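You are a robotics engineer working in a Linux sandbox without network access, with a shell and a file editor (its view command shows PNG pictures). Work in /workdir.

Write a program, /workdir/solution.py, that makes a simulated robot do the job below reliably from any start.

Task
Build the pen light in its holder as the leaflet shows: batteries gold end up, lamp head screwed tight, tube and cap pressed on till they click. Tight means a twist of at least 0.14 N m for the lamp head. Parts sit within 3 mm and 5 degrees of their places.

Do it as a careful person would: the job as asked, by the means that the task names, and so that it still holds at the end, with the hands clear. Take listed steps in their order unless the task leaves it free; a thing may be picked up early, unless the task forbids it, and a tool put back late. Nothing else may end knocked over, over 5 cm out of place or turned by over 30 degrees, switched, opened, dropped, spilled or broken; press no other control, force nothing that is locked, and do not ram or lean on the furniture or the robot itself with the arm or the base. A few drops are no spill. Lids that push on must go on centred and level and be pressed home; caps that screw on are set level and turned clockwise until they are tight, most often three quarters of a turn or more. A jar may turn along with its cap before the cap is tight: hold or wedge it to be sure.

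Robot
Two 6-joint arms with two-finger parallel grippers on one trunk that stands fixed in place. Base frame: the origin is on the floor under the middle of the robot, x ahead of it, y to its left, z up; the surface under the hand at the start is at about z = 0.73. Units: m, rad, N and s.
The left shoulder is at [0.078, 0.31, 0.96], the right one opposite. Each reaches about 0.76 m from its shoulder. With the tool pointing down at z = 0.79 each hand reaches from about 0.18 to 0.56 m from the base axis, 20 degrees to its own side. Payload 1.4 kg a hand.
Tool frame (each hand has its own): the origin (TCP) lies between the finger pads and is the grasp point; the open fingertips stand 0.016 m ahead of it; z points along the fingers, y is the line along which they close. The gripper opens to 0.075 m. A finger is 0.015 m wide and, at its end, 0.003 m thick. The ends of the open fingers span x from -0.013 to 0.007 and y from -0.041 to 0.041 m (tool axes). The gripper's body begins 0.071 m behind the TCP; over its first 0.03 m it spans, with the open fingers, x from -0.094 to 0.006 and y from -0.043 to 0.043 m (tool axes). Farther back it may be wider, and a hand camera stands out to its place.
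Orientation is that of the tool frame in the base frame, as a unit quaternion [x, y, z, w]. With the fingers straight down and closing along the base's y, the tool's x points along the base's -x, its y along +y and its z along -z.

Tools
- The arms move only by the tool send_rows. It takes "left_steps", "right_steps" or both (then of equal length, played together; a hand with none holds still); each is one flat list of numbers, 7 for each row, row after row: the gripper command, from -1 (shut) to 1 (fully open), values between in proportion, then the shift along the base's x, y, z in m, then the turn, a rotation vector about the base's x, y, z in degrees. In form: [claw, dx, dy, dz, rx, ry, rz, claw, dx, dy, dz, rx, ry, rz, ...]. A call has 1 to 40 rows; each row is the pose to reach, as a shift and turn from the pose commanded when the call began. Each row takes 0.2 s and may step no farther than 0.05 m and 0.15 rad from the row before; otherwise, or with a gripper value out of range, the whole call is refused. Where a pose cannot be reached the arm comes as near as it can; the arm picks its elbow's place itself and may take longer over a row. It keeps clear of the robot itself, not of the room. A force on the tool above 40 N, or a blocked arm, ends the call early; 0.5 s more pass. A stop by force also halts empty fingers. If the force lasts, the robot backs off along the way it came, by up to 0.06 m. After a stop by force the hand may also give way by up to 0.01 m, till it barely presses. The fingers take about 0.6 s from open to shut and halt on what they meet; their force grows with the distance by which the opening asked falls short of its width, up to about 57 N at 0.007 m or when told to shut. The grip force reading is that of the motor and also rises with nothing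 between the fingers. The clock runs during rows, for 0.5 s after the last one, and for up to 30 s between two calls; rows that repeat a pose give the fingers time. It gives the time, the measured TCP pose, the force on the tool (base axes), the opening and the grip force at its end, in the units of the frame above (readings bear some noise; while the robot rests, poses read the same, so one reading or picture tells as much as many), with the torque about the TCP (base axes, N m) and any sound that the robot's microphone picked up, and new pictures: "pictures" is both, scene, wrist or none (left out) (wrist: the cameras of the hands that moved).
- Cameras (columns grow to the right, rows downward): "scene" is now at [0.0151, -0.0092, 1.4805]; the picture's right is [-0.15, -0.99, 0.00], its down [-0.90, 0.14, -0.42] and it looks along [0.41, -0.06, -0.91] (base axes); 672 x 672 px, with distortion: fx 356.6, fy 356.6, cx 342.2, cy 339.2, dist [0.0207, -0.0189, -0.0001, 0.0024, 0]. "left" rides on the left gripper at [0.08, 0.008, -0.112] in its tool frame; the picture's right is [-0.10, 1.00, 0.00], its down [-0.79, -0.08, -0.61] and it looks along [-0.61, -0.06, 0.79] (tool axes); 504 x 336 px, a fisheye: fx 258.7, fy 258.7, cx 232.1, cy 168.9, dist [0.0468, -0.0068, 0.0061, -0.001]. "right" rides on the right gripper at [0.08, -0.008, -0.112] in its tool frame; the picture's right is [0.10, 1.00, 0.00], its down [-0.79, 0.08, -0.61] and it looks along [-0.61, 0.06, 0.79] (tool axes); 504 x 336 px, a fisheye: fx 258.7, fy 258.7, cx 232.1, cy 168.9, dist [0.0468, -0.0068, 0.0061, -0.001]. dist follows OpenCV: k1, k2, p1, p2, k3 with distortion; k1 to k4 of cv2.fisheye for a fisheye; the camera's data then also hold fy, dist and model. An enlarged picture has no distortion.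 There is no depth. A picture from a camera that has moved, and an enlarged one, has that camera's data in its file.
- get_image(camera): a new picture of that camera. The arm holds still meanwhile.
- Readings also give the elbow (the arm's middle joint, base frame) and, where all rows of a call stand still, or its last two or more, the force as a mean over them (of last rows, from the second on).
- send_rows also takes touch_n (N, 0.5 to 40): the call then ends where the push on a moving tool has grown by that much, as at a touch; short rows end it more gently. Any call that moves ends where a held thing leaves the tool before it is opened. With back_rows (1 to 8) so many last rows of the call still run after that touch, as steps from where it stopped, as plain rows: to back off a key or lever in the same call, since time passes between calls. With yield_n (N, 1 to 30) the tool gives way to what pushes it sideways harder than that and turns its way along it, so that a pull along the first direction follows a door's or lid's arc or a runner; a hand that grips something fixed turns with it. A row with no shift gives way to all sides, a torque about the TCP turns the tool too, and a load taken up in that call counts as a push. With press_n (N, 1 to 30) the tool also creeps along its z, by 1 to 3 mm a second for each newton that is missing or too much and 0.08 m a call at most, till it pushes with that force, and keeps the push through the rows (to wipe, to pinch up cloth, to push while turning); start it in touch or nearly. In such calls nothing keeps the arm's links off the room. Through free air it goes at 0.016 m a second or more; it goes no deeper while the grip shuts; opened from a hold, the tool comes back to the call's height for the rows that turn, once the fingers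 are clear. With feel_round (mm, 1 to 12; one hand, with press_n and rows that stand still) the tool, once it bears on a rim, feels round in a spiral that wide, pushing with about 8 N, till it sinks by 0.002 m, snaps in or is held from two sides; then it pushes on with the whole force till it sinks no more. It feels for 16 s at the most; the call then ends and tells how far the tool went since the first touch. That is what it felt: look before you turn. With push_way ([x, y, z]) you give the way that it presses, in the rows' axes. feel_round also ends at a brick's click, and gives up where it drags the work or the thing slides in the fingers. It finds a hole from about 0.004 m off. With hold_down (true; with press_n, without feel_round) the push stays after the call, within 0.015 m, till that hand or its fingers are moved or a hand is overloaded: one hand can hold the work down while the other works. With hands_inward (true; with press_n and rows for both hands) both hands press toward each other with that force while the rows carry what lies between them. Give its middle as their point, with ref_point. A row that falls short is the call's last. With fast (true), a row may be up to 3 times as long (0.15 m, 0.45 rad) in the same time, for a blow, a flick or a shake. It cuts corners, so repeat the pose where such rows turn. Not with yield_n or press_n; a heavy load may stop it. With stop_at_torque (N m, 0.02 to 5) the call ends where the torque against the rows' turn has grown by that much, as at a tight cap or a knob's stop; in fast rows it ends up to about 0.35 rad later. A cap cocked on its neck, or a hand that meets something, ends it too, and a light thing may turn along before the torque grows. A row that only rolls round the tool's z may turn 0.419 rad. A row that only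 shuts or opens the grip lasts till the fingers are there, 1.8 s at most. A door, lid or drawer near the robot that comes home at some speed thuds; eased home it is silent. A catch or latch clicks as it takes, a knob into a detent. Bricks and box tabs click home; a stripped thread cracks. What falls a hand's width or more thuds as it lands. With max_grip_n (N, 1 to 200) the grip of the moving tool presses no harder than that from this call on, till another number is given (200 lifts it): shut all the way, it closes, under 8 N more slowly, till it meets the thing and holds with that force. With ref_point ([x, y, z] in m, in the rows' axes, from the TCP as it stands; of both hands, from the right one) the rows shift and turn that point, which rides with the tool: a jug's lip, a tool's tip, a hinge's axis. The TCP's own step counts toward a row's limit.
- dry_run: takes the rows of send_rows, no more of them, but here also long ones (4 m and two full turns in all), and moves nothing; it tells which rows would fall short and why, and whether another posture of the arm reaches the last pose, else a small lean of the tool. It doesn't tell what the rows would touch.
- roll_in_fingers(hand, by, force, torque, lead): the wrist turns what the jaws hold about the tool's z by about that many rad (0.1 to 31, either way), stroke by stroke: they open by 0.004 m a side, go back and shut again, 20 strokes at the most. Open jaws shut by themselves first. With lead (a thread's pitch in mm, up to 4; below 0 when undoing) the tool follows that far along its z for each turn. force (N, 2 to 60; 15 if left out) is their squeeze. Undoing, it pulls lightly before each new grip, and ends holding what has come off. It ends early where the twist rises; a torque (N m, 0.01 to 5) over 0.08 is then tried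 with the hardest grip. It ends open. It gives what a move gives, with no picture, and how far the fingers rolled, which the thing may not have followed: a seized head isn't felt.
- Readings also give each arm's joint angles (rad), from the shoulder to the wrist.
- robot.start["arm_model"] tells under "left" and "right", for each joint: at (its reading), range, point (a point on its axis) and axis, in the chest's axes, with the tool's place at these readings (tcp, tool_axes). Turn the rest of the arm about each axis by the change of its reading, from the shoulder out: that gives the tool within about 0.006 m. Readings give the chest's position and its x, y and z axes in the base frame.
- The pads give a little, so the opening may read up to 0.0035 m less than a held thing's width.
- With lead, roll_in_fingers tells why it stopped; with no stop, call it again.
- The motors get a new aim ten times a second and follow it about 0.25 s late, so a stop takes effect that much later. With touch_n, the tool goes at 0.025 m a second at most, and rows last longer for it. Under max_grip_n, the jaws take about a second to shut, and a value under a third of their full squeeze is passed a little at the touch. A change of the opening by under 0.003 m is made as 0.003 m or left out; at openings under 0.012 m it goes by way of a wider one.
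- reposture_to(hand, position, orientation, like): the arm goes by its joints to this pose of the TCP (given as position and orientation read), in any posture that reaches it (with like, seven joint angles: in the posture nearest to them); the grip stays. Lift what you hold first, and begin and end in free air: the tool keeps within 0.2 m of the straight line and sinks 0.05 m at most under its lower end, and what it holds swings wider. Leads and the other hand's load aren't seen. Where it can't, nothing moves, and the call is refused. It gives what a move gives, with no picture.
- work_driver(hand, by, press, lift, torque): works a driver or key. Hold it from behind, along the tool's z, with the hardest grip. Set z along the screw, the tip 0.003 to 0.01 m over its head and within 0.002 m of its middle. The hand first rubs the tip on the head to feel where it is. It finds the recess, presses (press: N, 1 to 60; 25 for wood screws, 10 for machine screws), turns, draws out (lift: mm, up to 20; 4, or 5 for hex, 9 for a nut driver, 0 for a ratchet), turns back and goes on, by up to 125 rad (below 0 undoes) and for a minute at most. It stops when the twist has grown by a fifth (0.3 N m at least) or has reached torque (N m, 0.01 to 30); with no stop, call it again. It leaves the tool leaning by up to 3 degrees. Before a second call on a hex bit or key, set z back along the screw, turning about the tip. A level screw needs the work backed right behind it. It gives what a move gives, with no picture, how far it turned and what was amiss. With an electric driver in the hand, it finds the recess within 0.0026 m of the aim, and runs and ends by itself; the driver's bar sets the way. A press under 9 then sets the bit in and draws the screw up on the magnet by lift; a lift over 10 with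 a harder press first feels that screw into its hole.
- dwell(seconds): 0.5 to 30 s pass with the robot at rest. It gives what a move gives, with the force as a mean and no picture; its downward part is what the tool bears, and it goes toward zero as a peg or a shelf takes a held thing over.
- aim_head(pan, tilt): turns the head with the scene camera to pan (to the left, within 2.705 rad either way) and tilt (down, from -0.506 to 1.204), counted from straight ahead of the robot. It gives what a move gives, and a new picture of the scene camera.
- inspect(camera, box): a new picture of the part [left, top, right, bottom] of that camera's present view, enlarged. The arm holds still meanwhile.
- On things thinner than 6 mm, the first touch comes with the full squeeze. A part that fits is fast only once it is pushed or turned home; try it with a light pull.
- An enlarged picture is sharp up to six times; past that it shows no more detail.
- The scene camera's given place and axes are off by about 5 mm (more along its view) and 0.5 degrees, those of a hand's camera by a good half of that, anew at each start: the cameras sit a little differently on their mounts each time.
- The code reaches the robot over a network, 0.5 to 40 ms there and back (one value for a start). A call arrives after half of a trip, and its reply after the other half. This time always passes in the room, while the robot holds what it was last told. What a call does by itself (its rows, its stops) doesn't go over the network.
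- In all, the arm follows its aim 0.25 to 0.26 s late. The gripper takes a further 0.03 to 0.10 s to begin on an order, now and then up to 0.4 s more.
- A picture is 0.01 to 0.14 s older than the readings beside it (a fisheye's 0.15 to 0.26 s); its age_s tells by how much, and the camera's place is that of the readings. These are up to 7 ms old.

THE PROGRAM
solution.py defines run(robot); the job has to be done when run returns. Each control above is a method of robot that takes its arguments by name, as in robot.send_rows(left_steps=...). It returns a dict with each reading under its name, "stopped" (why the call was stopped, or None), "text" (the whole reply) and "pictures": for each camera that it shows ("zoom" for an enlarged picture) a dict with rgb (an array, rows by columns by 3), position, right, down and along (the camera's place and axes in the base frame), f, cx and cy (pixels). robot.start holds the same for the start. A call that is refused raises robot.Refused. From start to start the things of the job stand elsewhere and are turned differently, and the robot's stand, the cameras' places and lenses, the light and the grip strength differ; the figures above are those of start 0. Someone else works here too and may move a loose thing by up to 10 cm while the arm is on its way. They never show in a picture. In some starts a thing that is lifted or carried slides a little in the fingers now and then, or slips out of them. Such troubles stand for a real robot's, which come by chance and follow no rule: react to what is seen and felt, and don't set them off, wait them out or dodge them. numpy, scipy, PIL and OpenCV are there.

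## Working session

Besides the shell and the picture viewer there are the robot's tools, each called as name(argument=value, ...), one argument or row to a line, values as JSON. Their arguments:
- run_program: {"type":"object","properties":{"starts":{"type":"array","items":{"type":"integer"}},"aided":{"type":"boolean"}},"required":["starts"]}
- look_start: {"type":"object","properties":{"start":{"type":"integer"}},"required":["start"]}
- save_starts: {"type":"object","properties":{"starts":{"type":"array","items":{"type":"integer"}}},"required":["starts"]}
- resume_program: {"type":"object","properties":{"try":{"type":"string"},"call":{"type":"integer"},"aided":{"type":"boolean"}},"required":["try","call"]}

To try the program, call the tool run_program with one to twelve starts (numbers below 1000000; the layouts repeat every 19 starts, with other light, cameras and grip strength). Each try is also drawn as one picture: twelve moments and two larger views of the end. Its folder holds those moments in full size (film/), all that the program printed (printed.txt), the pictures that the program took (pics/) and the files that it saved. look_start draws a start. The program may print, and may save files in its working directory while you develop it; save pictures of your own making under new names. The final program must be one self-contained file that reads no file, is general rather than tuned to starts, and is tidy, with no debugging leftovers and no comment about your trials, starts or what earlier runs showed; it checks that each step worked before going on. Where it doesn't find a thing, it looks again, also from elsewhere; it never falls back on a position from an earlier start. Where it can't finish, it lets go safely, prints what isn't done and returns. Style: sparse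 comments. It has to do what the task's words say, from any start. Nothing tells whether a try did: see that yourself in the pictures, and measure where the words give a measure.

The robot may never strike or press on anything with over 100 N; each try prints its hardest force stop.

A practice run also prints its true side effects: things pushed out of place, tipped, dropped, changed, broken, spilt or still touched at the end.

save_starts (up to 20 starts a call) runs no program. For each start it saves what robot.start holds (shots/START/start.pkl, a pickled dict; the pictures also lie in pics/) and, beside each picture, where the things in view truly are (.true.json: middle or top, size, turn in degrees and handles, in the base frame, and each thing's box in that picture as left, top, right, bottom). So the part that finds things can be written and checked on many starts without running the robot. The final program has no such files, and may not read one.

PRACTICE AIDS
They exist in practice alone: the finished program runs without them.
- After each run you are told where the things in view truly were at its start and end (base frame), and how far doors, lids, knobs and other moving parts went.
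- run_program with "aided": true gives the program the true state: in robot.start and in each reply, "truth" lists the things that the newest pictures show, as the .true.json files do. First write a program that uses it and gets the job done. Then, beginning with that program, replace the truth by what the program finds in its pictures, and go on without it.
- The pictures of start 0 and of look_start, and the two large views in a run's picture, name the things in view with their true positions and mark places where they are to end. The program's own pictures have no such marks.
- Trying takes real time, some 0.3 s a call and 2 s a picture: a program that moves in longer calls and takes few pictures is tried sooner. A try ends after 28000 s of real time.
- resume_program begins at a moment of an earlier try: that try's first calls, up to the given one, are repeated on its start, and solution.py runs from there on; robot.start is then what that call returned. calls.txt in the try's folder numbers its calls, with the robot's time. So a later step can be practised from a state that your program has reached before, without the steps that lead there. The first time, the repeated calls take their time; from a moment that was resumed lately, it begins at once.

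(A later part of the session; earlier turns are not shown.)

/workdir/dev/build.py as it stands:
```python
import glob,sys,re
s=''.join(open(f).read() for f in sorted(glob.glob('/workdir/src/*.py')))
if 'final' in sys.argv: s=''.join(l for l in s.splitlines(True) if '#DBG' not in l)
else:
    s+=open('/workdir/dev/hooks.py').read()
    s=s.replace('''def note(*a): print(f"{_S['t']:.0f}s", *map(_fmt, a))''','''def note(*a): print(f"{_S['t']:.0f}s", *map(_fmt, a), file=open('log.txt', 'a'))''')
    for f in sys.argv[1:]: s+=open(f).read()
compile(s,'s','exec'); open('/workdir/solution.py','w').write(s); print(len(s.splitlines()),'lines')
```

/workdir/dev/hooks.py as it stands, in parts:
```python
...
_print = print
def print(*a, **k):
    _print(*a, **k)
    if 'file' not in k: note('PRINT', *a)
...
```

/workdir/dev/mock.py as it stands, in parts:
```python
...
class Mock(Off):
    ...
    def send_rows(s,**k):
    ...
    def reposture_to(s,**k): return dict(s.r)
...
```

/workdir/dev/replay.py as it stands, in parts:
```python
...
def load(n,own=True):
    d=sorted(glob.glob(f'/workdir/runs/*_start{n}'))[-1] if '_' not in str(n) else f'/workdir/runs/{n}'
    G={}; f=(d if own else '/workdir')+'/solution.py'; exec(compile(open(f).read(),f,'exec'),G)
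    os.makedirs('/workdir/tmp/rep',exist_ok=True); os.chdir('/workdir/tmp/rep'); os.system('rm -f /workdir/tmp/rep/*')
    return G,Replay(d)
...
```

```bash
cd /workdir && python3 dev/build.py final && grep -n -i -E "DBG|note\(|truth|open\(|pickle|mrad|trial[^_]|start [0-9]" solution.py; awk 'length>120' solution.py | wc -l; python3 -m pyflakes solution.py 2>&1 | head; python3 -c "import solution"; grep -n "#" solution.py | cut -c1-170; md5sum solution.py; sed -n '/^class View/,/cameras and arms/p' solution.py | head -260
```

```text
1855 lines
0
python3.13: No module named pyflakes
23:# ---------------------------------------------------------------- geometry
81:# ---------------------------------------------------------------- arm model
86:Q_LOW = np.array([-2.5, -1.536, BEND + 0.14, -1.536, -1.536, -2.059])  # a straight elbow may flip over
144:# ---------------------------------------------------------------- shapes
146:# How the colour changes on crossing an edge inward, and how much any other change counts.
168:        self.edges = np.zeros((0, 7, 3))  # point, tangent, two normals, two inward ways, three cues
285:# ---------------------------------------------------------------- the things of the job
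381:NECK = pose([0, 0, 0.091])  # the top of the grip, in its holder
403:# ---------------------------------------------------------------- fitting shapes to pictures
656:# ---------------------------------------------------------------- cameras and arms
659:STIFFNESS = np.array([80.0, 80, 80, 10, 10, 10])  # N m per rad
660:FRICTION = np.array([0.008, 0.029, 0.022, 0.021, 0.016, 0.016])  # rad that a joint trails its command
664:STRETCHED = BEND + 0.45  # with the elbow straighter than this, it and the shoulder move only in jerks
665:SLACK = spread(1.5, 0.25)  # of the hand's true pose, beyond what the arm's calibration explains
758:        new = np.where(driven | (np.abs(new - old) > 0.0035), new, old)  # an idle joint only rattles
939:        lean = 1.12 * self.lean(self.q, apply(inv(self.hand.T), point), 1)  # the links give a little too
956:# ---------------------------------------------------------------- finding things
1207:# ---------------------------------------------------------------- planning grasps and ways
1215:EASY_MARGIN = np.array([0.4, 0.4, 0.41, 0.4, 0.5, 0.4])  # rad from the joints' limits
1218:# start and goal are the part's poses, grasp is the tool's pose in the part's frame.
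1265:        self.failures = []  # arms and tool poses that didn't get round a part
1418:# ---------------------------------------------------------------- handling parts
1691:# ---------------------------------------------------------------- the job
1695:CATCH = 0.0014  # how far a catch holds its part up till it clicks
1768:            start = raised(start, 0.004)  # the fingers are on the base
1778:    within = 0.003 if kind.shape.opaque else 0.005  # a clear part's depth is told by its click
8168523984c9b25e703b884eabd65ddc  solution.py
class View:
    """An enlarged, undistorted picture and the camera frame that it was taken from."""

    def __init__(self, picture, camera, gain):
        self.camera, self.f = camera, picture["f"]
        self.centre = np.array([picture["cx"], picture["cy"]])
        self.rgb = cv2.GaussianBlur((picture["rgb"] * gain).astype(np.float32), (0, 0), 0.9)
        self.size = len(self.rgb)
        self.responses = {}
        self.slopes = None

    def project(self, points):
        local = apply(inv(self.camera.world), points)
        return self.centre + self.f * local[..., :2] / np.maximum(local[..., 2:], 1e-3)

    def on_level(self, pixels, z):
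        T = self.camera.world
        flat = (np.asarray(pixels, float) - self.centre) / self.f
        ray = flat @ T[:3, :2].T + T[:3, 2]
        return T[:3, 3] + ray * (z - T[2, 3]) / ray[..., 2:]

    def draw(self, bodies):
        """Marks 1 where the bodies should show their tint, and 2 on the rest of them."""
        pieces = [(apply(body.world, piece), tinted) for body in bodies
                  for piece, tinted in zip(body.shape.pieces, body.shape.tinted)]
        marks, eye = np.zeros((self.size, self.size), np.uint8), self.camera.world[:3, 3]
        for points, tinted in sorted(pieces, key=lambda piece: -norm(piece[0].mean(0) - eye)):
            pixels = np.round(16 * np.clip(self.project(points), -1e3, 2e3)).astype(np.int32)
            cv2.fillConvexPoly(marks, cv2.convexHull(pixels), 1 if tinted else 2, shift=4)
        return marks

    def sample(self, image, pixels):
        return cv2.remap(image, pixels.astype(np.float32), None, cv2.INTER_LINEAR,
                         borderMode=cv2.BORDER_REPLICATE)

    def response(self, cue, sector):
        """At half size: how well each place shows an edge with this cue and inward direction."""
        if self.slopes is None:
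            small = self.rgb[::2, ::2]
            level = cv2.blur(small.mean(2), (7, 7))[..., None] + 30
            self.slopes = [cv2.Sobel(small, -1, 1 - i, i) / 8 / level for i in (0, 1)]
        if (cue, sector) not in self.responses:
            cos, sin = float(np.cos(sector * np.pi / 12)), float(np.sin(sector * np.pi / 12))
            gx, gy = self.slopes
            across, along = gx * cos + gy * sin, gy * cos - gx * sin
            strength = across @ CUES[cue] - 1.5 * np.abs(along @ CUES[cue])
            strength = np.maximum(strength + LENIENCY[cue] * (norm(across) - 1.5 * norm(along)) - 0.005, 0)
            strength = cv2.dilate(strength / (strength + 0.02), np.ones((2, 2)))
            self.responses[cue, sector] = cv2.blur(strength, (2, 2), anchor=(0, 0))
        return self.responses[cue, sector]


class Outline:
    """The edges of a body that one view should show."""

    def __init__(self, view, body, others, border=3):
        self.view, self.body = view, body
        eye, T = view.camera.world[:3, 3], body.world
        local, tangent, inward, cue = body.shape.outline(apply(inv(T), eye))
        points = apply(T, local)
        pixels = view.project(points)
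        keep = ((pixels > border) & (pixels < view.size - 1 - border)).all(1)
        keep &= ~body.shape.hides(apply(inv(T), eye), local, -0.0005)
        for other in others:
            if other is not body and keep.any():
                back = inv(other.world)
                keep[keep] = ~other.shape.hides(apply(back, eye), apply(back, points[keep]), 0.0008)
        self.local, self.pixels, self.cue = local[keep], pixels[keep], cue[keep]
        ahead, inside = (view.project(apply(T, self.local + 1e-4 * way[keep])) - self.pixels
                         for way in (tangent, inward))
        self.normal = unit(ahead)[:, ::-1] * [1, -1]
        self.normal *= np.sign((self.normal * inside).sum(1))[:, None]

    def __len__(self):
        return len(self.cue)

    def offsets(self, reach):
        """For each point, how many pixels inward its edge is seen, and how clearly (0 to 1)."""
        steps = np.arange(-int(2 * reach) - 3, int(2 * reach) + 4)
        line = self.pixels[:, None] + steps[:, None] * self.normal[:, None]
        beside = (self.normal[:, ::-1] * [1.5, -1.5])[:, None]
        colour = sum(self.view.sample(self.view.rgb, line + k * beside) for k in (-1, 0, 1)) / 3
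        slope = (colour[:, 2:] - colour[:, :-2]) / 2 / (colour.mean((1, 2), keepdims=True) + 30)
        edge = (slope * CUES[self.cue, None]).sum(2) + LENIENCY[self.cue, None] * norm(slope)
        before, here, after = edge[:, :-2], edge[:, 1:-1], edge[:, 2:]
        place = steps[2:-2] + 0.5 * (after - before) / np.maximum(2 * here - before - after, 1e-6)
        clear = np.maximum(here - 0.006, 0) * ((here > before) & (here >= after))
        clear = clear / (clear + 0.015)
        best = np.arange(len(self)), (clear * np.exp(-0.5 * (place / reach) ** 2)).argmax(1)
        return np.clip(place[best], -50, 50), clear[best]

    def support(self, within=1.5):
        """The share of the outline that the picture confirms."""
        if len(self) < 8:
            return 0.0
        offset, clear = self.offsets(within)
        return float(((np.abs(offset) < within) & (clear > 0.15)).mean())

    def rows(self, directions, free):
        """How each point moves along its direction in the picture as the free bodies move."""
        camera = self.view.camera
        points = apply(self.body.world, self.local)
        local = apply(inv(camera.world), points)
        pull = np.c_[directions, -(directions * local[:, :2]).sum(1) / local[:, 2]] * self.view.f / local[:, 2:]
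        pull = pull @ camera.world[:3, :3].T
        blocks = []
        for body in free:
            sign = (body in self.body.lineage()) - (body in camera.lineage())
            axes = body.parent.world[:3, :3] if body.parent else np.eye(3)
            blocks += [sign * pull @ axes, sign * np.cross(points - body.world[:3, 3], pull) @ axes]
        return np.hstack(blocks)

    def flow(self, free):
        return np.stack([self.rows(np.tile(axis, (len(self), 1)), free) for axis in np.eye(2)], 1)


class Fit:
    """Moves the free bodies, within their covariances, till outlines lie on the edges in the views."""

    def __init__(self, free, covariance, occluders):
        self.free, self.occluders = free, occluders
        self.start = [body.T for body in free]
        self.prior = self.information = np.linalg.inv(covariance)
        self.pins = []

    def away(self):
        return np.concatenate([gap(T, body.T) for T, body in zip(self.start, self.free)])

    def undo(self):
        for T, body in zip(self.start, self.free):
            body.T = T

    def step(self, rows, errors, weights):
        rows, errors, weights = np.concatenate(rows), np.concatenate(errors), np.concatenate(weights)
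        self.information = self.prior + rows.T @ (rows * weights[:, None])
        self.shift(np.linalg.solve(self.information, rows.T @ (weights * errors) - self.prior @ self.away()))

    def shift(self, change):
        for body, part in zip(self.free, change.reshape(-1, 6)):
            body.nudge(part)

    def search(self, view, bodies):
        """Tries the warps and shifts of the outlines that the uncertainty allows, and pins them at the best."""
        lines = [line for line in (Outline(view, body, self.occluders) for body in bodies) if len(line)]
        if sum(map(len, lines)) < 12:
            return
        pixels, normal, cue = (np.concatenate([getattr(line, key) for line in lines])
                               for key in ("pixels", "normal", "cue"))
        flow = np.concatenate([line.flow(self.free) for line in lines])
        flow = flow @ np.linalg.cholesky(np.linalg.inv(self.information))
        drift = flow.mean(0)
        _, sizes, modes = np.linalg.svd(np.einsum("na,nak->nk", normal, flow - drift), full_matrices=False)
        sizes, modes = sizes[:4] / np.sqrt(len(cue)) + 1e-9, modes[:4]
        for pitch in 2.5 * 1.2 ** np.arange(20):
            ticks = [np.arange(-int(2.8 * size / pitch), int(2.8 * size / pitch) + 1) * pitch / size for size in sizes]
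            if np.prod([len(t) for t in ticks]) < 700:
                break
        grid = np.stack(np.meshgrid(*ticks), -1).reshape(-1, len(ticks))
        used = modes[[len(t) > 1 for t in ticks]]
        scatter = drift @ drift.T - drift @ used.T @ used @ drift.T + 9 * np.eye(2)
        half = np.minimum(1.8 * np.sqrt(np.diag(scatter)), 110).astype(int)
        shifts = 2.0 * np.stack(np.meshgrid(*(np.arange(-h, h + 1) for h in half)), -1)
        unlikely = 0.004 * ((shifts @ np.linalg.inv(scatter)) * shifts).sum(-1)
        pick = np.linspace(0, len(cue) - 1, min(len(cue), 150)).astype(int)
        sectors = np.round(np.arctan2(normal[pick, 1], normal[pick, 0]) * 12 / np.pi).astype(int) % 24
        maps = [view.response(c, s) for c, s in zip(cue[pick], sectors)]
        (high, wide), size, best = unlikely.shape, len(maps[0]), (-np.inf,)
        for amounts in grid[norm(grid) < 3.3]:
            warp = flow @ (amounts @ modes)
            corners = np.round((pixels + warp)[pick] / 2).astype(int) - half
            total = np.zeros(unlikely.shape, np.float32)
            for (x, y), response in zip(corners.tolist(), maps):
                x0, y0, x1, y1 = max(x, 0), max(y, 0), min(x + wide, size), min(y + high, size)
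                if x1 > x0 and y1 > y0:
                    total[y0 - y:y1 - y, x0 - x:x1 - x] += response[y0:y1, x0:x1]
            total = total / len(pick) - unlikely - 0.004 * amounts @ amounts
            if total.max() > best[0]:
                best = total.max(), pixels + warp + shifts.reshape(-1, 2)[total.argmax()]
        self.pins += zip(lines, np.split(best[1], np.cumsum([len(line) for line in lines])))
        for _ in range(3):
            rows = [line.flow(self.free).reshape(2 * len(line), -1) for line, _ in self.pins]
            errors = [(goal - line.view.project(apply(line.body.world, line.local))).ravel()
                      for line, goal in self.pins]
            self.step(rows, errors, [np.full(len(e), 0.003) for e in errors])

    def refine(self, views, bodies):
        for reach in (6, 5, 4, 3, 2.5, 2, 1.5, 1.5):
            rows, errors, weights = [], [], []
            for line in (Outline(view, body, self.occluders) for view in views for body in bodies):
                if len(line):
                    offset, clear = line.offsets(reach)
                    rows.append(line.rows(line.normal, self.free))
                    errors.append(offset)
                    weights.append(0.5 * clear / (1 + (offset / reach) ** 2) ** 2 / reach)
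            if rows:
                self.step(rows, errors, weights)


class Belief:
    """The joint covariance of all that is estimated, six numbers for each member."""

    def __init__(self):
        self.members, self.cov = [], np.zeros((0, 0))

    def index(self, *members):
        return np.concatenate([6 * self.members.index(member) + np.arange(6) for member in members])

    def block(self, *members):
        at = self.index(*members)
        return self.cov[np.ix_(at, at)]

    def loosen(self, member, cov):
        at = self.index(member)
        self.cov[np.ix_(at, at)] += cov

    def reset(self, member, cov):
        if member not in self.members:
            self.members.append(member)
            self.cov = np.pad(self.cov, (0, 6))
        self.carry(member, [member], np.zeros((6, 6)), cov)

    def drop(self, member):
        others = [other for other in self.members if other is not member]
        self.cov, self.members = self.block(*others), others

    def carry(self, member, sources, weights, noise):
        """The member's error becomes a weighted sum of the sources' errors, plus noise."""
        to, of = self.index(member), self.index(*sources)
        self.cov[to] = weights @ self.cov[of]
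        self.cov[:, to] = self.cov[:, of] @ weights.T
        self.loosen(member, noise)

    def fit(self, bodies, occluders):
        involved = [link for body in bodies for link in body.lineage()]
        free = [member for member in self.members if member in involved]
        return Fit(free, self.block(*free), occluders)

    def absorb(self, fit):
        gain = self.cov[:, self.index(*fit.free)] @ fit.prior
        for member, step in zip(self.members, (gain @ fit.away()).reshape(-1, 6)):
            if member not in fit.free:
                member.nudge(step)
        self.cov = self.cov - gain @ (self.block(*fit.free) - np.linalg.inv(fit.information)) @ gain.T
        self.cov = (self.cov + self.cov.T) / 2


# ---------------------------------------------------------------- cameras and arms
```

run_program(
  starts=[200,201,202,203,204,205,206,207,208,209],
)

```text
start 200: the program ran to its end; ended at 1496 s after 714 calls; force stops 0; side effects: none; picture: runs/078_start200/film.png
truly, at the start (base frame, m): slim battery middle [0.476, 0.083, 0.757], turned -124.0 degrees; slim battery middle [0.453, 0.05, 0.757], turned -124.0 degrees; slim battery middle [0.431, 0.017, 0.757], turned -124.0 degrees; pink liner middle [0.465, -0.112, 0.78], turned 31.0 degrees; lamp head middle [0.687, 0.029, 0.748], turned 9.0 degrees; clear tube middle [0.655, -0.085, 0.747], turned 23.0 degrees; end cap middle [0.463, -0.254, 0.739], turned 160.0 degrees; battery block middle [0.453, 0.05, 0.739], turned -124.0 degrees; blue liner middle [0.49, -0.38, 0.79], turned -90.0 degrees; pen light grip middle [0.535, -0.15, 0.777], turned -90.0 degrees; peg block middle [0.535, -0.38, 0.744], turned -90.0 degrees; small parcel middle [0.555, 0.32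, 0.76], turned -6.0 degrees
truly, at the end (base frame, m): slim battery middle [0.53, -0.156, 0.803], turned -151.0 degrees; slim battery middle [0.53, -0.143, 0.803], turned -129.0 degrees; slim battery middle [0.543, -0.148, 0.803], turned -148.0 degrees; pink liner middle [0.536, -0.15, 0.89], turned 61.0 degrees; lamp head middle [0.535, -0.15, 0.827], turned -6.0 degrees; clear tube middle [0.535, -0.15, 0.889], turned 92.0 degrees; end cap middle [0.535, -0.15, 0.942], turned 171.0 degrees; blue liner middle [0.49, -0.38, 0.79], turned -90.0 degrees; peg block middle [0.535, -0.38, 0.744], turned -90.0 degrees; small parcel middle [0.555, 0.32, 0.76], turned -6.0 degrees; pen light grip middle [0.535, -0.15, 0.777], turned -90.0 degrees; small parcel middle [0.575, -0.63, 0.76], turned 7.0 degrees
Looking again: the clear tube slipped out of the fingers.
The pen light is built.

start 201: the program ran to its end; ended at 1681 s after 791 calls; force stops 0; side effects: none; picture: runs/078_start201/film.png
truly, at the start (base frame, m): slim battery middle [0.467, 0.094, 0.757], turned -84.0 degrees; slim battery middle [0.471, 0.054, 0.757], turned -84.0 degrees; slim battery middle [0.475, 0.014, 0.757], turned -84.0 degrees; pink liner middle [0.331, -0.199, 0.78], turned -33.0 degrees; lamp head middle [0.642, -0.092, 0.748], turned -157.0 degrees; clear tube middle [0.501, -0.072, 0.747], turned -72.0 degrees; end cap middle [0.432, -0.221, 0.739], turned 120.0 degrees; blue liner middle [0.49, -0.38, 0.79], turned -90.0 degrees; pen light grip middle [0.535, -0.15, 0.777], turned -90.0 degrees; peg block middle [0.535, -0.38, 0.744], turned -90.0 degrees; small parcel middle [0.555, 0.32, 0.76], turned -6.0 degrees; battery block middle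 [0.471, 0.054, 0.739], turned -84.0 degrees
truly, at the end (base frame, m): slim battery middle [0.533, -0.158, 0.803], turned -94.0 degrees; slim battery middle [0.53, -0.144, 0.803], turned -109.0 degrees; slim battery middle [0.544, -0.151, 0.803], turned -106.0 degrees; pink liner middle [0.536, -0.15, 0.89], turned -21.0 degrees; lamp head middle [0.535, -0.15, 0.827], turned 161.0 degrees; clear tube middle [0.535, -0.15, 0.889], turned 36.0 degrees; end cap middle [0.535, -0.15, 0.942], turned -122.0 degrees; blue liner middle [0.49, -0.38, 0.79], turned -90.0 degrees; peg block middle [0.535, -0.38, 0.744], turned -90.0 degrees; small parcel middle [0.555, 0.32, 0.76], turned -6.0 degrees; pen light grip middle [0.535, -0.15, 0.777], turned -90.0 degrees; small parcel middle [0.575, -0.63, 0.76], turned 7.0 degrees; battery block middle [0.471, 0.055, 0.739], turned -83.0 degrees
The pen light is built.

start 202: the program ran to its end; ended at 1748 s after 828 calls; force stops 0; side effects: none; picture: runs/078_start202/film.png
truly, at the start (base frame, m): slim battery middle [0.496, 0.13, 0.757], turned -86.0 degrees; slim battery middle [0.499, 0.09, 0.757], turned -86.0 degrees; slim battery middle [0.501, 0.05, 0.757], turned -86.0 degrees; pink liner middle [0.569, -0.167, 0.78], turned 65.0 degrees; lamp head middle [0.37, 0.162, 0.748], turned -135.0 degrees; clear tube middle [0.661, 0.148, 0.747], turned -105.0 degrees; end cap middle [0.436, 0.086, 0.739], turned 87.0 degrees; battery block middle [0.499, 0.09, 0.739], turned -86.0 degrees; small parcel middle [0.555, 0.42, 0.76], turned -6.0 degrees; pen light grip middle [0.535, -0.05, 0.777], turned -90.0 degrees; blue liner middle [0.49, -0.28, 0.79], turned -90.0 degrees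; peg block middle [0.535, -0.28, 0.744], turned -90.0 degrees
truly, at the end (base frame, m): slim battery middle [0.543, -0.049, 0.803], turned -109.0 degrees; slim battery middle [0.532, -0.042, 0.803], turned -96.0 degrees; pink liner middle [0.534, -0.05, 0.89], turned 75.0 degrees; lamp head middle [0.535, -0.05, 0.827], turned -164.0 degrees; clear tube middle [0.535, -0.05, 0.889], turned 164.0 degrees; end cap middle [0.535, -0.05, 0.942], turned 33.0 degrees; blue liner middle [0.49, -0.28, 0.79], turned -90.0 degrees; small parcel middle [0.555, 0.42, 0.76], turned -6.0 degrees; peg block middle [0.535, -0.28, 0.744], turned -90.0 degrees; small parcel middle [0.575, -0.53, 0.76], turned 7.0 degrees; battery block middle [0.5, 0.089, 0.739], turned -88.0 degrees
The pen light is built.

start 203: the program ran to its end; ended at 1660 s after 785 calls; force stops 0; side effects: none; picture: runs/078_start203/film.png
truly, at the start (base frame, m): slim battery middle [0.436, 0.072, 0.757], turned -73.0 degrees; slim battery middle [0.448, 0.034, 0.757], turned -73.0 degrees; slim battery middle [0.46, -0.004, 0.757], turned -73.0 degrees; pink liner middle [0.484, -0.267, 0.78], turned 175.0 degrees; lamp head middle [0.675, -0.002, 0.748], turned -102.0 degrees; clear tube middle [0.626, -0.22, 0.747], turned -153.0 degrees; end cap middle [0.463, -0.1, 0.739], turned 19.0 degrees; blue liner middle [0.49, -0.38, 0.79], turned -90.0 degrees; small parcel middle [0.555, 0.32, 0.76], turned -6.0 degrees; peg block middle [0.535, -0.38, 0.744], turned -90.0 degrees; small parcel middle [0.575, -0.63, 0.76], turned 7.0 degrees
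truly, at the end (base frame, m): slim battery middle [0.543, -0.151, 0.803], turned -86.0 degrees; slim battery middle [0.53, -0.144, 0.803], turned -138.0 degrees; slim battery middle [0.53, -0.157, 0.803], turned -73.0 degrees; pink liner middle [0.535, -0.149, 0.89], turned -159.0 degrees; lamp head middle [0.535, -0.15, 0.827], turned -119.0 degrees; clear tube middle [0.535, -0.15, 0.889], turned -149.0 degrees; end cap middle [0.535, -0.15, 0.942], turned 124.0 degrees; blue liner middle [0.49, -0.38, 0.79], turned -90.0 degrees; small parcel middle [0.555, 0.32, 0.76], turned -6.0 degrees; peg block middle [0.535, -0.38, 0.744], turned -90.0 degrees; pen light grip middle [0.535, -0.15, 0.777], turned -90.0 degrees
Looking again: the end cap slipped out of the fingers.
Looking again: the end cap doesn't go in.
The pen light is built.

start 204: the program ran to its end; ended at 1441 s after 684 calls; force stops 0; side effects: none; picture: runs/078_start204/film.png
truly, at the start (base frame, m): slim battery middle [0.489, 0.155, 0.757], turned -100.0 degrees; slim battery middle [0.482, 0.115, 0.757], turned -100.0 degrees; slim battery middle [0.475, 0.076, 0.757], turned -100.0 degrees; pink liner middle [0.624, -0.179, 0.78], turned -58.0 degrees; lamp head middle [0.741, -0.051, 0.748], turned 103.0 degrees; clear tube middle [0.359, -0.234, 0.747], turned 91.0 degrees; end cap middle [0.525, -0.177, 0.739], turned -89.0 degrees; blue liner middle [0.49, -0.28, 0.79], turned -90.0 degrees; small parcel middle [0.555, 0.42, 0.76], turned -6.0 degrees; small parcel middle [0.575, -0.53, 0.76], turned 7.0 degrees; peg block middle [0.535, -0.28, 0.744], turned -90.0 degrees
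truly, at the end (base frame, m): slim battery middle [0.542, -0.05, 0.803], turned -116.0 degrees; slim battery middle [0.531, -0.042, 0.803], turned -71.0 degrees; slim battery middle [0.532, -0.057, 0.803], turned -99.0 degrees; pink liner middle [0.535, -0.048, 0.89], turned -48.0 degrees; lamp head middle [0.535, -0.05, 0.827], turned 121.0 degrees; clear tube middle [0.535, -0.05, 0.889], turned -78.0 degrees; end cap middle [0.535, -0.05, 0.942], turned -79.0 degrees; blue liner middle [0.49, -0.28, 0.79], turned -90.0 degrees; small parcel middle [0.555, 0.42, 0.76], turned -6.0 degrees; peg block middle [0.535, -0.28, 0.744], turned -90.0 degrees; small parcel middle [0.575, -0.53, 0.76], turned 7.0 degrees; battery block middle [0.484, 0.114, 0.739], turned -99.0 degrees
The pen light is built.

start 205: the program ran to its end; ended at 1310 s after 615 calls; force stops 0; side effects: none; picture: runs/078_start205/film.png
truly, at the start (base frame, m): slim battery middle [0.509, 0.19, 0.757], turned -53.0 degrees; slim battery middle [0.534, 0.158, 0.757], turned -53.0 degrees; slim battery middle [0.558, 0.126, 0.757], turned -53.0 degrees; pink liner middle [0.722, -0.109, 0.78], turned 36.0 degrees; lamp head middle [0.546, 0.312, 0.748], turned -45.0 degrees; clear tube middle [0.437, 0.012, 0.747], turned -30.0 degrees; end cap middle [0.623, -0.121, 0.739], turned 118.0 degrees; battery block middle [0.534, 0.158, 0.739], turned -53.0 degrees; blue liner middle [0.59, -0.23, 0.79], turned -90.0 degrees; small parcel middle [0.675, -0.48, 0.76], turned 7.0 degrees
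truly, at the end (base frame, m): slim battery middle [0.642, 0.001, 0.803], turned -63.0 degrees; slim battery middle [0.63, 0.007, 0.803], turned -63.0 degrees; slim battery middle [0.631, -0.008, 0.803], turned -61.0 degrees; pink liner middle [0.635, 0.0, 0.913], turned 47.0 degrees; lamp head middle [0.635, 0.0, 0.827], turned -70.0 degrees; clear tube middle [0.635, 0.0, 0.889], turned 156.0 degrees; end cap middle [0.371, 0.2, 0.749], turned -29.0 degrees; battery block middle [0.532, 0.157, 0.739], turned -53.0 degrees; blue liner middle [0.59, -0.23, 0.79], turned -90.0 degrees; small parcel middle [0.655, 0.47, 0.76], turned -6.0 degrees
Looking again: the right arm: out of reach.
Stopped: the right arm: out of reach. Not fitted: pink liner, end cap.

start 206: the program ran to its end; ended at 1709 s after 797 calls; force stops 0; side effects: none; picture: runs/078_start206/film.png
truly, at the start (base frame, m): slim battery middle [0.525, 0.123, 0.757], turned -121.0 degrees; slim battery middle [0.505, 0.089, 0.757], turned -121.0 degrees; slim battery middle [0.484, 0.054, 0.757], turned -121.0 degrees; pink liner middle [0.684, -0.117, 0.78], turned -105.0 degrees; lamp head middle [0.545, -0.162, 0.748], turned 148.0 degrees; clear tube middle [0.374, -0.052, 0.747], turned 14.0 degrees; end cap middle [0.671, -0.226, 0.739], turned -71.0 degrees; blue liner middle [0.49, -0.28, 0.79], turned -90.0 degrees; peg block middle [0.535, -0.28, 0.744], turned -90.0 degrees; pen light grip middle [0.535, -0.05, 0.777], turned -90.0 degrees; small parcel middle [0.555, 0.42, 0.76], turned -6.0 degrees; battery block middle [0.505, 0.089, 0.739], turned -121.0 degrees
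truly, at the end (base frame, m): slim battery middle [0.53, -0.056, 0.803], turned -101.0 degrees; slim battery middle [0.531, -0.043, 0.803], turned -127.0 degrees; slim battery middle [0.544, -0.05, 0.803], turned -134.0 degrees; pink liner middle [0.537, -0.05, 0.89], turned -81.0 degrees; lamp head middle [0.535, -0.05, 0.827], turned 167.0 degrees; clear tube middle [0.535, -0.05, 0.889], turned 98.0 degrees; end cap middle [0.535, -0.05, 0.942], turned 10.0 degrees; blue liner middle [0.49, -0.28, 0.79], turned -90.0 degrees; small parcel middle [0.555, 0.42, 0.76], turned -6.0 degrees; peg block middle [0.535, -0.28, 0.744], turned -90.0 degrees; small parcel middle [0.575, -0.53, 0.76], turned 7.0 degrees; battery block middle [0.504, 0.088, 0.739], turned -121.0 degrees
Looking again: the end cap slipped out of the fingers.
The pen light is built.

start 207: the program ran to its end; ended at 1728 s after 817 calls; force stops 0; side effects: none; picture: runs/078_start207/film.png
truly, at the start (base frame, m): slim battery middle [0.467, 0.238, 0.757], turned -102.0 degrees; slim battery middle [0.458, 0.199, 0.757], turned -102.0 degrees; slim battery middle [0.45, 0.16, 0.757], turned -102.0 degrees; pink liner middle [0.582, -0.117, 0.78], turned 46.0 degrees; lamp head middle [0.54, 0.268, 0.748], turned 71.0 degrees; clear tube middle [0.67, 0.167, 0.747], turned -103.0 degrees; end cap middle [0.509, -0.102, 0.739], turned -46.0 degrees; battery block middle [0.458, 0.199, 0.739], turned -102.0 degrees; blue liner middle [0.49, -0.23, 0.79], turned -90.0 degrees; small parcel middle [0.575, -0.48, 0.76], turned 7.0 degrees; peg block middle [0.535, -0.23, 0.744], turned -90.0 degrees; pen light grip middle [0.535, 0.0, 0.777], turned -90.0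 degrees; small parcel middle [0.555, 0.47, 0.76], turned -6.0 degrees
truly, at the end (base frame, m): slim battery middle [0.53, -0.007, 0.803], turned -123.0 degrees; slim battery middle [0.532, 0.008, 0.803], turned -131.0 degrees; slim battery middle [0.543, 0.001, 0.803], turned -108.0 degrees; pink liner middle [0.534, 0.001, 0.89], turned 67.0 degrees; lamp head middle [0.535, 0.0, 0.827], turned 42.0 degrees; clear tube middle [0.535, 0.0, 0.889], turned 126.0 degrees; end cap middle [0.535, 0.0, 0.942], turned -32.0 degrees; blue liner middle [0.49, -0.23, 0.79], turned -90.0 degrees; battery block middle [0.456, 0.199, 0.739], turned -102.0 degrees; small parcel middle [0.555, 0.47, 0.76], turned -6.0 degrees; small parcel middle [0.575, -0.48, 0.76], turned 7.0 degrees; peg block middle [0.535, -0.23, 0.744], turned -90.0 degrees
The pen light is built.

start 208: the program ran to its end; ended at 1738 s after 814 calls; force stops 0; side effects: none; picture: runs/078_start208/film.png
truly, at the start (base frame, m): slim battery middle [0.348, 0.08, 0.757], turned -71.0 degrees; slim battery middle [0.361, 0.042, 0.757], turned -71.0 degrees; slim battery middle [0.375, 0.004, 0.757], turned -71.0 degrees; pink liner middle [0.719, -0.12, 0.78], turned 133.0 degrees; lamp head middle [0.51, -0.145, 0.748], turned 163.0 degrees; clear tube middle [0.625, -0.122, 0.747], turned -86.0 degrees; end cap middle [0.542, 0.119, 0.739], turned 43.0 degrees; battery block middle [0.361, 0.042, 0.739], turned -71.0 degrees; blue liner middle [0.49, -0.23, 0.79], turned -90.0 degrees; pen light grip middle [0.535, 0.0, 0.777], turned -90.0 degrees; peg block middle [0.535, -0.23, 0.744], turned -90.0 degrees
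truly, at the end (base frame, m): slim battery middle [0.543, 0.001, 0.803], turned -65.0 degrees; slim battery middle [0.531, 0.006, 0.803], turned -57.0 degrees; slim battery middle [0.53, -0.007, 0.803], turned -83.0 degrees; pink liner middle [0.535, 0.001, 0.89], turned 160.0 degrees; lamp head middle [0.535, 0.0, 0.827], turned -166.0 degrees; clear tube middle [0.535, 0.0, 0.889], turned 160.0 degrees; end cap middle [0.535, 0.0, 0.942], turned 24.0 degrees; blue liner middle [0.49, -0.23, 0.79], turned -90.0 degrees; small parcel middle [0.555, 0.47, 0.76], turned -6.0 degrees; small parcel middle [0.575, -0.48, 0.76], turned 7.0 degrees; peg block middle [0.535, -0.23, 0.744], turned -90.0 degrees; battery block middle [0.362, 0.038, 0.739], turned -70.0 degrees
The pen light is built.

start 209: the program ran to its end; ended at 1912 s after 912 calls; force stops 0; side effects: none; picture: runs/078_start209/film.png
truly, at the start (base frame, m): slim battery middle [0.447, 0.026, 0.757], turned -97.0 degrees; slim battery middle [0.443, -0.014, 0.757], turned -97.0 degrees; slim battery middle [0.438, -0.054, 0.757], turned -97.0 degrees; pink liner middle [0.33, -0.195, 0.78], turned -147.0 degrees; lamp head middle [0.513, 0.167, 0.748], turned -172.0 degrees; clear tube middle [0.607, 0.007, 0.747], turned 142.0 degrees; end cap middle [0.674, -0.224, 0.739], turned -150.0 degrees; battery block middle [0.443, -0.014, 0.739], turned -97.0 degrees; pen light grip middle [0.535, -0.15, 0.777], turned -90.0 degrees; blue liner middle [0.49, -0.38, 0.79], turned -90.0 degrees; small parcel middle [0.555, 0.32, 0.76], turned -6.0 degrees; peg block middle [0.535, -0.38, 0.744], turned -90.0 degrees
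truly, at the end (base frame, m): slim battery middle [0.533, -0.158, 0.803], turned -112.0 degrees; slim battery middle [0.532, -0.143, 0.803], turned -113.0 degrees; slim battery middle [0.544, -0.151, 0.803], turned -93.0 degrees; pink liner middle [0.536, -0.15, 0.89], turned -159.0 degrees; lamp head middle [0.535, -0.15, 0.827], turned 163.0 degrees; clear tube middle [0.535, -0.15, 0.889], turned 141.0 degrees; end cap middle [0.535, -0.15, 0.942], turned -127.0 degrees; blue liner middle [0.49, -0.38, 0.79], turned -90.0 degrees; peg block middle [0.535, -0.38, 0.744], turned -90.0 degrees; small parcel middle [0.555, 0.32, 0.76], turned -6.0 degrees; pen light grip middle [0.535, -0.15, 0.777], turned -90.0 degrees; small parcel middle [0.575, -0.63, 0.76], turned 7.0 degrees
The pen light is built.
```

View /workdir/runs/078_start205/film.png

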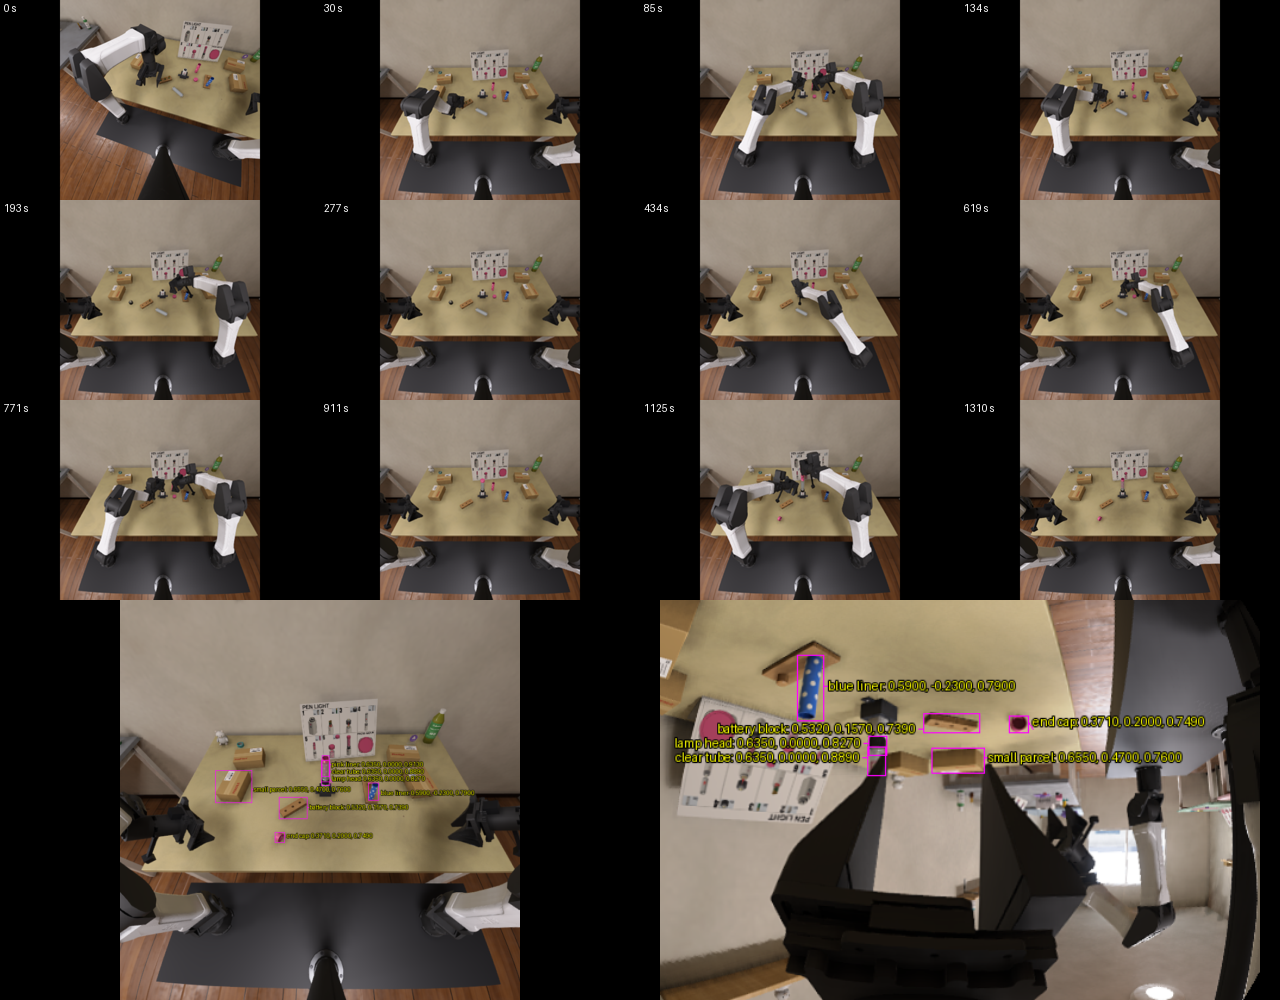

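```bash
cd /workdir && cp solution.py tmp/final_v1.py; tail -30 runs/078_start205/calls.txt | tr '\n' ';'; python3 dev/build.py
```

```text
586 1260.2 s send_rows;587 1260.2 s inspect;588 1260.2 s inspect;589 1262.5 s send_rows;590 1262.5 s inspect;591 1262.6 s inspect;592 1264.5 s send_rows;593 1265.8 s send_rows;594 1268.4 s send_rows;595 1269.9 s send_rows;596 1270.6 s send_rows;597 1276.2 s send_rows;598 1277.3 s send_rows;599 1278.5 s send_rows;600 1280.6 s send_rows;601 1282.7 s send_rows;602 1285.7 s send_rows;603 1286.8 s send_rows;604 1288.1 s send_rows;605 1295.7 s send_rows;606 1297.0 s send_rows;607 1298.1 s send_rows;608 1301.1 s send_rows;609 1302.2 s send_rows;610 1303.3 s send_rows;611 1305.4 s send_rows;612 1306.8 s send_rows;613 1307.9 s send_rows;614 1309.0 s send_rows;615 1310.1 s send_rows;1955 lines
```

run_program(
  starts=[205],
)

```text
start 205: the program ran to its end; ended at 1257 s after 570 calls; force stops 0; side effects: none; picture: runs/079_start205/film.png
truly, at the start (base frame, m): slim battery middle [0.509, 0.19, 0.757], turned -53.0 degrees; slim battery middle [0.534, 0.158, 0.757], turned -53.0 degrees; slim battery middle [0.558, 0.126, 0.757], turned -53.0 degrees; pink liner middle [0.722, -0.109, 0.78], turned 36.0 degrees; lamp head middle [0.546, 0.312, 0.748], turned -45.0 degrees; clear tube middle [0.437, 0.012, 0.747], turned -30.0 degrees; end cap middle [0.623, -0.121, 0.739], turned 118.0 degrees; battery block middle [0.534, 0.158, 0.739], turned -53.0 degrees; blue liner middle [0.59, -0.23, 0.79], turned -90.0 degrees; small parcel middle [0.675, -0.48, 0.76], turned 7.0 degrees
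truly, at the end (base frame, m): slim battery middle [0.642, -0.001, 0.803], turned -71.0 degrees; slim battery middle [0.63, 0.006, 0.803], turned -56.0 degrees; slim battery middle [0.632, -0.008, 0.803], turned -61.0 degrees; pink liner middle [0.635, 0.001, 0.89], turned 63.0 degrees; lamp head middle [0.635, 0.0, 0.827], turned -70.0 degrees; clear tube middle [0.635, 0.0, 0.889], turned 163.0 degrees; end cap middle [0.635, 0.0, 0.942], turned 162.0 degrees; blue liner middle [0.59, -0.23, 0.79], turned -90.0 degrees; battery block middle [0.531, 0.157, 0.739], turned -53.0 degrees; small parcel middle [0.655, 0.47, 0.76], turned -6.0 degrees
The pen light is built.
```

```bash
cd /workdir && cat > solution.py <<'EOF'
def run(robot):
    t=robot.start['text']
    print(' | '.join(l for l in t.split('\n') if l and not l.startswith(('left','chest','head')))[:1500])
EOF
sed -n 545,592p runs/078_start205/calls.txt | awk '{printf "%s %s %s; ", $1,$2,substr($4,1,4)}'; ls runs/078_start205 runs/078_start205/pics | head -20
```

```text
545 1185.0 insp; 546 1189.7 send; 547 1193.9 send; 548 1198.0 send; 549 1202.1 send; 550 1202.1 insp; 551 1202.2 insp; 552 1204.5 send; 553 1206.2 send; 554 1207.9 send; 555 1209.6 send; 556 1211.4 send; 557 1211.4 insp; 558 1211.4 insp; 559 1217.0 send; 560 1217.0 insp; 561 1217.0 insp; 562 1219.1 send; 563 1221.5 send; 564 1221.5 insp; 565 1221.6 insp; 566 1223.8 send; 567 1227.9 send; 568 1232.1 send; 569 1236.2 send; 570 1236.2 insp; 571 1236.2 insp; 572 1240.9 send; 573 1245.1 send; 574 1245.1 insp; 575 1245.1 insp; 576 1247.4 send; 577 1249.1 send; 578 1250.8 send; 579 1252.6 send; 580 1254.3 send; 581 1254.3 insp; 582 1254.3 insp; 583 1257.4 send; 584 1257.5 insp; 585 1257.5 insp; 586 1260.2 send; 587 1260.2 insp; 588 1260.2 insp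; 589 1262.5 send; 590 1262.5 insp; 591 1262.6 insp; 592 1264.5 send; runs/078_start205:
calls.txt
film
film.png
pics
printed.txt
solution.py

runs/078_start205/pics:
000_left.json
000_left.png
000_right.json
000_right.png
000_scene.json
000_scene.png
001_scene.json
001_scene.png
002_zoom.json
002_zoom.png
005_zoom.json
```

resume_program(
  try="078_start205",
  call=595,
)

```text
start 205: the program ran to its end; ended at 1270 s after 0 calls; force stops 0; side effects: pen liner pink is still touched; picture: runs/080_start205/film.png
truly, at the start (base frame, m): slim battery middle [0.509, 0.19, 0.757], turned -53.0 degrees; slim battery middle [0.534, 0.158, 0.757], turned -53.0 degrees; slim battery middle [0.558, 0.126, 0.757], turned -53.0 degrees; pink liner middle [0.722, -0.109, 0.78], turned 36.0 degrees; lamp head middle [0.546, 0.312, 0.748], turned -45.0 degrees; clear tube middle [0.437, 0.012, 0.747], turned -30.0 degrees; end cap middle [0.623, -0.121, 0.739], turned 118.0 degrees; battery block middle [0.534, 0.158, 0.739], turned -53.0 degrees; blue liner middle [0.59, -0.23, 0.79], turned -90.0 degrees; small parcel middle [0.675, -0.48, 0.76], turned 7.0 degrees
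truly, at the end (base frame, m): slim battery middle [0.642, 0.001, 0.803], turned -64.0 degrees; slim battery middle [0.63, 0.007, 0.803], turned -65.0 degrees; slim battery middle [0.631, -0.007, 0.803], turned -63.0 degrees; pink liner middle [0.635, 0.0, 0.913], turned 42.0 degrees; lamp head middle [0.635, 0.0, 0.827], turned -72.0 degrees; clear tube middle [0.635, 0.0, 0.889], turned 151.0 degrees; end cap middle [0.371, 0.2, 0.749], turned -29.0 degrees; pen light grip middle [0.635, 0.0, 0.778], turned -92.0 degrees; battery block middle [0.532, 0.157, 0.739], turned -53.0 degrees; blue liner middle [0.59, -0.23, 0.79], turned -90.0 degrees; peg block middle [0.635, -0.23, 0.744], turned -90.0 degrees; leaflet middle [0.986, -0.081, 0.863], turned -83.0 degrees; small parcel middle [0.655, 0.47, 0.76], turned -6.0 degrees
time: 1269.9 | right_position: [0.6341, -0.0008, 0.962] | right_orientation: [-0.066, 0.829, 0.052, 0.553] | right_ft_force: [-4.6, -2.5, -1.0] | right_ft_torque: [-0.01, -0.08, 0.09] | right_width: 0.0274 | right_grasp_force: 12.9 | right_joint angles: [0.559, 0.773, 0.0, 1.248, -0.03, 1.925, 0.168] | right_elbow: [0.2329, -0.192, 1.1489] | right hand out of reach, approached as far as the arm can: row 5 (row 5: the arm would meet the other arm; short by 0.0 m and 0.07 rad) | right joints allow a turn about the tool's z of: [1.745, 0.0] | stops so far: 1
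```

resume_program(
  try="078_start205",
  call=605,
)

```text
start 205: the program ran to its end; ended at 1296 s after 0 calls; force stops 0; side effects: none; picture: runs/081_start205/film.png
truly, at the start (base frame, m): slim battery middle [0.509, 0.19, 0.757], turned -53.0 degrees; slim battery middle [0.534, 0.158, 0.757], turned -53.0 degrees; slim battery middle [0.558, 0.126, 0.757], turned -53.0 degrees; pink liner middle [0.722, -0.109, 0.78], turned 36.0 degrees; lamp head middle [0.546, 0.312, 0.748], turned -45.0 degrees; clear tube middle [0.437, 0.012, 0.747], turned -30.0 degrees; end cap middle [0.623, -0.121, 0.739], turned 118.0 degrees; battery block middle [0.534, 0.158, 0.739], turned -53.0 degrees; blue liner middle [0.59, -0.23, 0.79], turned -90.0 degrees; small parcel middle [0.675, -0.48, 0.76], turned 7.0 degrees
truly, at the end (base frame, m): pink liner middle [0.635, 0.0, 0.913], turned 47.0 degrees; lamp head middle [0.635, 0.0, 0.827], turned -70.0 degrees; clear tube middle [0.635, 0.0, 0.889], turned 156.0 degrees; end cap middle [0.371, 0.2, 0.749], turned -29.0 degrees; battery block middle [0.532, 0.157, 0.739], turned -53.0 degrees; blue liner middle [0.59, -0.23, 0.79], turned -90.0 degrees; small parcel middle [0.655, 0.47, 0.76], turned -6.0 degrees
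time: 1295.7 | right_position: [0.2837, -0.3784, 0.9879] | right_orientation: [-0.441, 0.817, 0.228, 0.294] | right_ft_force: [1.4, -1.3, 0.4] | right_mean force: [2.13, -1.28, 0.85] | right_ft_torque: [-0.08, 0.02, 0.02] | right_width: 0.0482 | right_grasp_force: 0.0 | right_joint angles: [-0.675, -0.007, 0.0, 1.874, 1.517, 0.84, -1.759] | right_elbow: [0.074, -0.311, 1.224] | right joints allow a turn about the tool's z of: [3.84, 0.0] | stops so far: 1
```

resume_program(
  try="078_start205",
  call=615,
)

```text
start 205: the program ran to its end; ended at 1310 s after 0 calls; force stops 0; side effects: none; picture: runs/082_start205/film.png
truly, at the start (base frame, m): slim battery middle [0.509, 0.19, 0.757], turned -53.0 degrees; slim battery middle [0.534, 0.158, 0.757], turned -53.0 degrees; slim battery middle [0.558, 0.126, 0.757], turned -53.0 degrees; pink liner middle [0.722, -0.109, 0.78], turned 36.0 degrees; lamp head middle [0.546, 0.312, 0.748], turned -45.0 degrees; clear tube middle [0.437, 0.012, 0.747], turned -30.0 degrees; end cap middle [0.623, -0.121, 0.739], turned 118.0 degrees; battery block middle [0.534, 0.158, 0.739], turned -53.0 degrees; blue liner middle [0.59, -0.23, 0.79], turned -90.0 degrees; small parcel middle [0.675, -0.48, 0.76], turned 7.0 degrees
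truly, at the end (base frame, m): pink liner middle [0.635, 0.0, 0.913], turned 47.0 degrees; lamp head middle [0.635, 0.0, 0.827], turned -70.0 degrees; clear tube middle [0.635, 0.0, 0.889], turned 156.0 degrees; end cap middle [0.371, 0.2, 0.749], turned -29.0 degrees; battery block middle [0.532, 0.157, 0.739], turned -53.0 degrees; blue liner middle [0.59, -0.23, 0.79], turned -90.0 degrees; small parcel middle [0.655, 0.47, 0.76], turned -6.0 degrees
time: 1310.1 | right_position: [0.2782, -0.376, 0.9888] | right_orientation: [-0.43, 0.816, 0.231, 0.311] | right_ft_force: [-1.5, 1.2, -1.3] | right_ft_torque: [-0.04, -0.02, -0.04] | right_width: 0.0482 | right_grasp_force: 0.0 | right_joint angles: [-0.705, -0.033, 0.0, 1.908, 1.522, 0.808, -1.778] | right_elbow: [0.0689, -0.307, 1.2239] | right hand out of reach, approached as far as the arm can: row 2 (row 2: joint 4 at its end (1 is at the shoulder); short by 0.005 m and 0.14 rad) | right joints allow a turn about the tool's z of: [4.014, -0.175] | stops so far: 1
```

```bash
cd /workdir && cat > dev/exp23.py <<'EOF'

def run(robot):
    r=robot.start
    _print(r['left_joint angles'], r['right_joint angles'], r['stopped'])
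    for k in range(2):
        r=robot.send_rows(right_steps=[-1,0,0,0,0,0,0]*5, left_steps=[1,0,0,0,0,0,0]*5)
        _print(r['left_joint angles'], r['right_joint angles'], r['stopped'], [l for l in r['text'].split('\n') if 'reach' in l])
    for side in ('right','left'):
        try:
            r=robot.reposture_to(hand=side, position=r[side+'_position'], orientation=r[side+'_orientation'], like=list(r[side+'_joint angles']))
            _print(side, r['time'], r['left_joint angles'], r['right_joint angles'], r['stopped'])
        except robot.Refused as e: _print(side,'refused',e)
EOF
python3 dev/build.py dev/exp23.py; python3 - <<'EOF'
import pickle
f=open('/workdir/runs/079_start205/replies.pkl','rb'); pickle.load(f)
while True:
    try: n,k,r=pickle.load(f)
    except EOFError: break
    if 'right_joint angles' in r: last=r
print(last['right_joint angles'])
EOF
grep -h -o -E "out of reach[^|]*" runs/0[4-7]*/log.txt | cut -c1-170 | sort | uniq -c | sort -rn | head; grep -l "would meet" runs/*/log.txt
```

```text
1967 lines
[-0.702, -0.211, 0.0, 2.028, 1.297, 0.808, -1.504]
     11 out of reach.
```

resume_program(
  try="078_start205",
  call=595,
)

```text
start 205: the program ran to its end; ended at 1274 s after 4 calls; force stops 0; side effects: pen liner pink is still touched; picture: runs/083_start205/film.png
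truly, at the start (base frame, m): slim battery middle [0.509, 0.19, 0.757], turned -53.0 degrees; slim battery middle [0.534, 0.158, 0.757], turned -53.0 degrees; slim battery middle [0.558, 0.126, 0.757], turned -53.0 degrees; pink liner middle [0.722, -0.109, 0.78], turned 36.0 degrees; lamp head middle [0.546, 0.312, 0.748], turned -45.0 degrees; clear tube middle [0.437, 0.012, 0.747], turned -30.0 degrees; end cap middle [0.623, -0.121, 0.739], turned 118.0 degrees; battery block middle [0.534, 0.158, 0.739], turned -53.0 degrees; blue liner middle [0.59, -0.23, 0.79], turned -90.0 degrees; small parcel middle [0.675, -0.48, 0.76], turned 7.0 degrees
truly, at the end (base frame, m): pink liner middle [0.635, 0.0, 0.913], turned 42.0 degrees; lamp head middle [0.635, 0.0, 0.827], turned -72.0 degrees; clear tube middle [0.635, 0.0, 0.889], turned 150.0 degrees; end cap middle [0.371, 0.2, 0.749], turned -29.0 degrees; pen light grip middle [0.635, 0.0, 0.778], turned -92.0 degrees; battery block middle [0.532, 0.157, 0.739], turned -53.0 degrees; blue liner middle [0.59, -0.23, 0.79], turned -90.0 degrees; peg block middle [0.635, -0.23, 0.744], turned -90.0 degrees; leaflet middle [0.986, -0.081, 0.863], turned -83.0 degrees; small parcel middle [0.655, 0.47, 0.76], turned -6.0 degrees
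[0.408, 0.407, 0.0, 1.759, 0.054, 1.365, -0.295] [0.559, 0.773, 0.0, 1.248, -0.03, 1.925, 0.168] None
[0.408, 0.407, 0.0, 1.759, 0.054, 1.365, -0.295] [0.559, 0.773, 0.0, 1.248, -0.028, 1.929, 0.171] None []
[0.408, 0.407, 0.0, 1.759, 0.054, 1.365, -0.295] [0.56, 0.773, 0.0, 1.248, -0.028, 1.929, 0.171] None []
right 1273.7 [0.408, 0.407, 0.0, 1.759, 0.054, 1.365, -0.295] [0.559, 0.771, 0.0, 1.25, -0.028, 1.927, 0.169] None
left 1274.4 [0.407, 0.405, 0.0, 1.759, 0.054, 1.365, -0.295] [0.559, 0.771, 0.0, 1.25, -0.028, 1.927, 0.169] None
```

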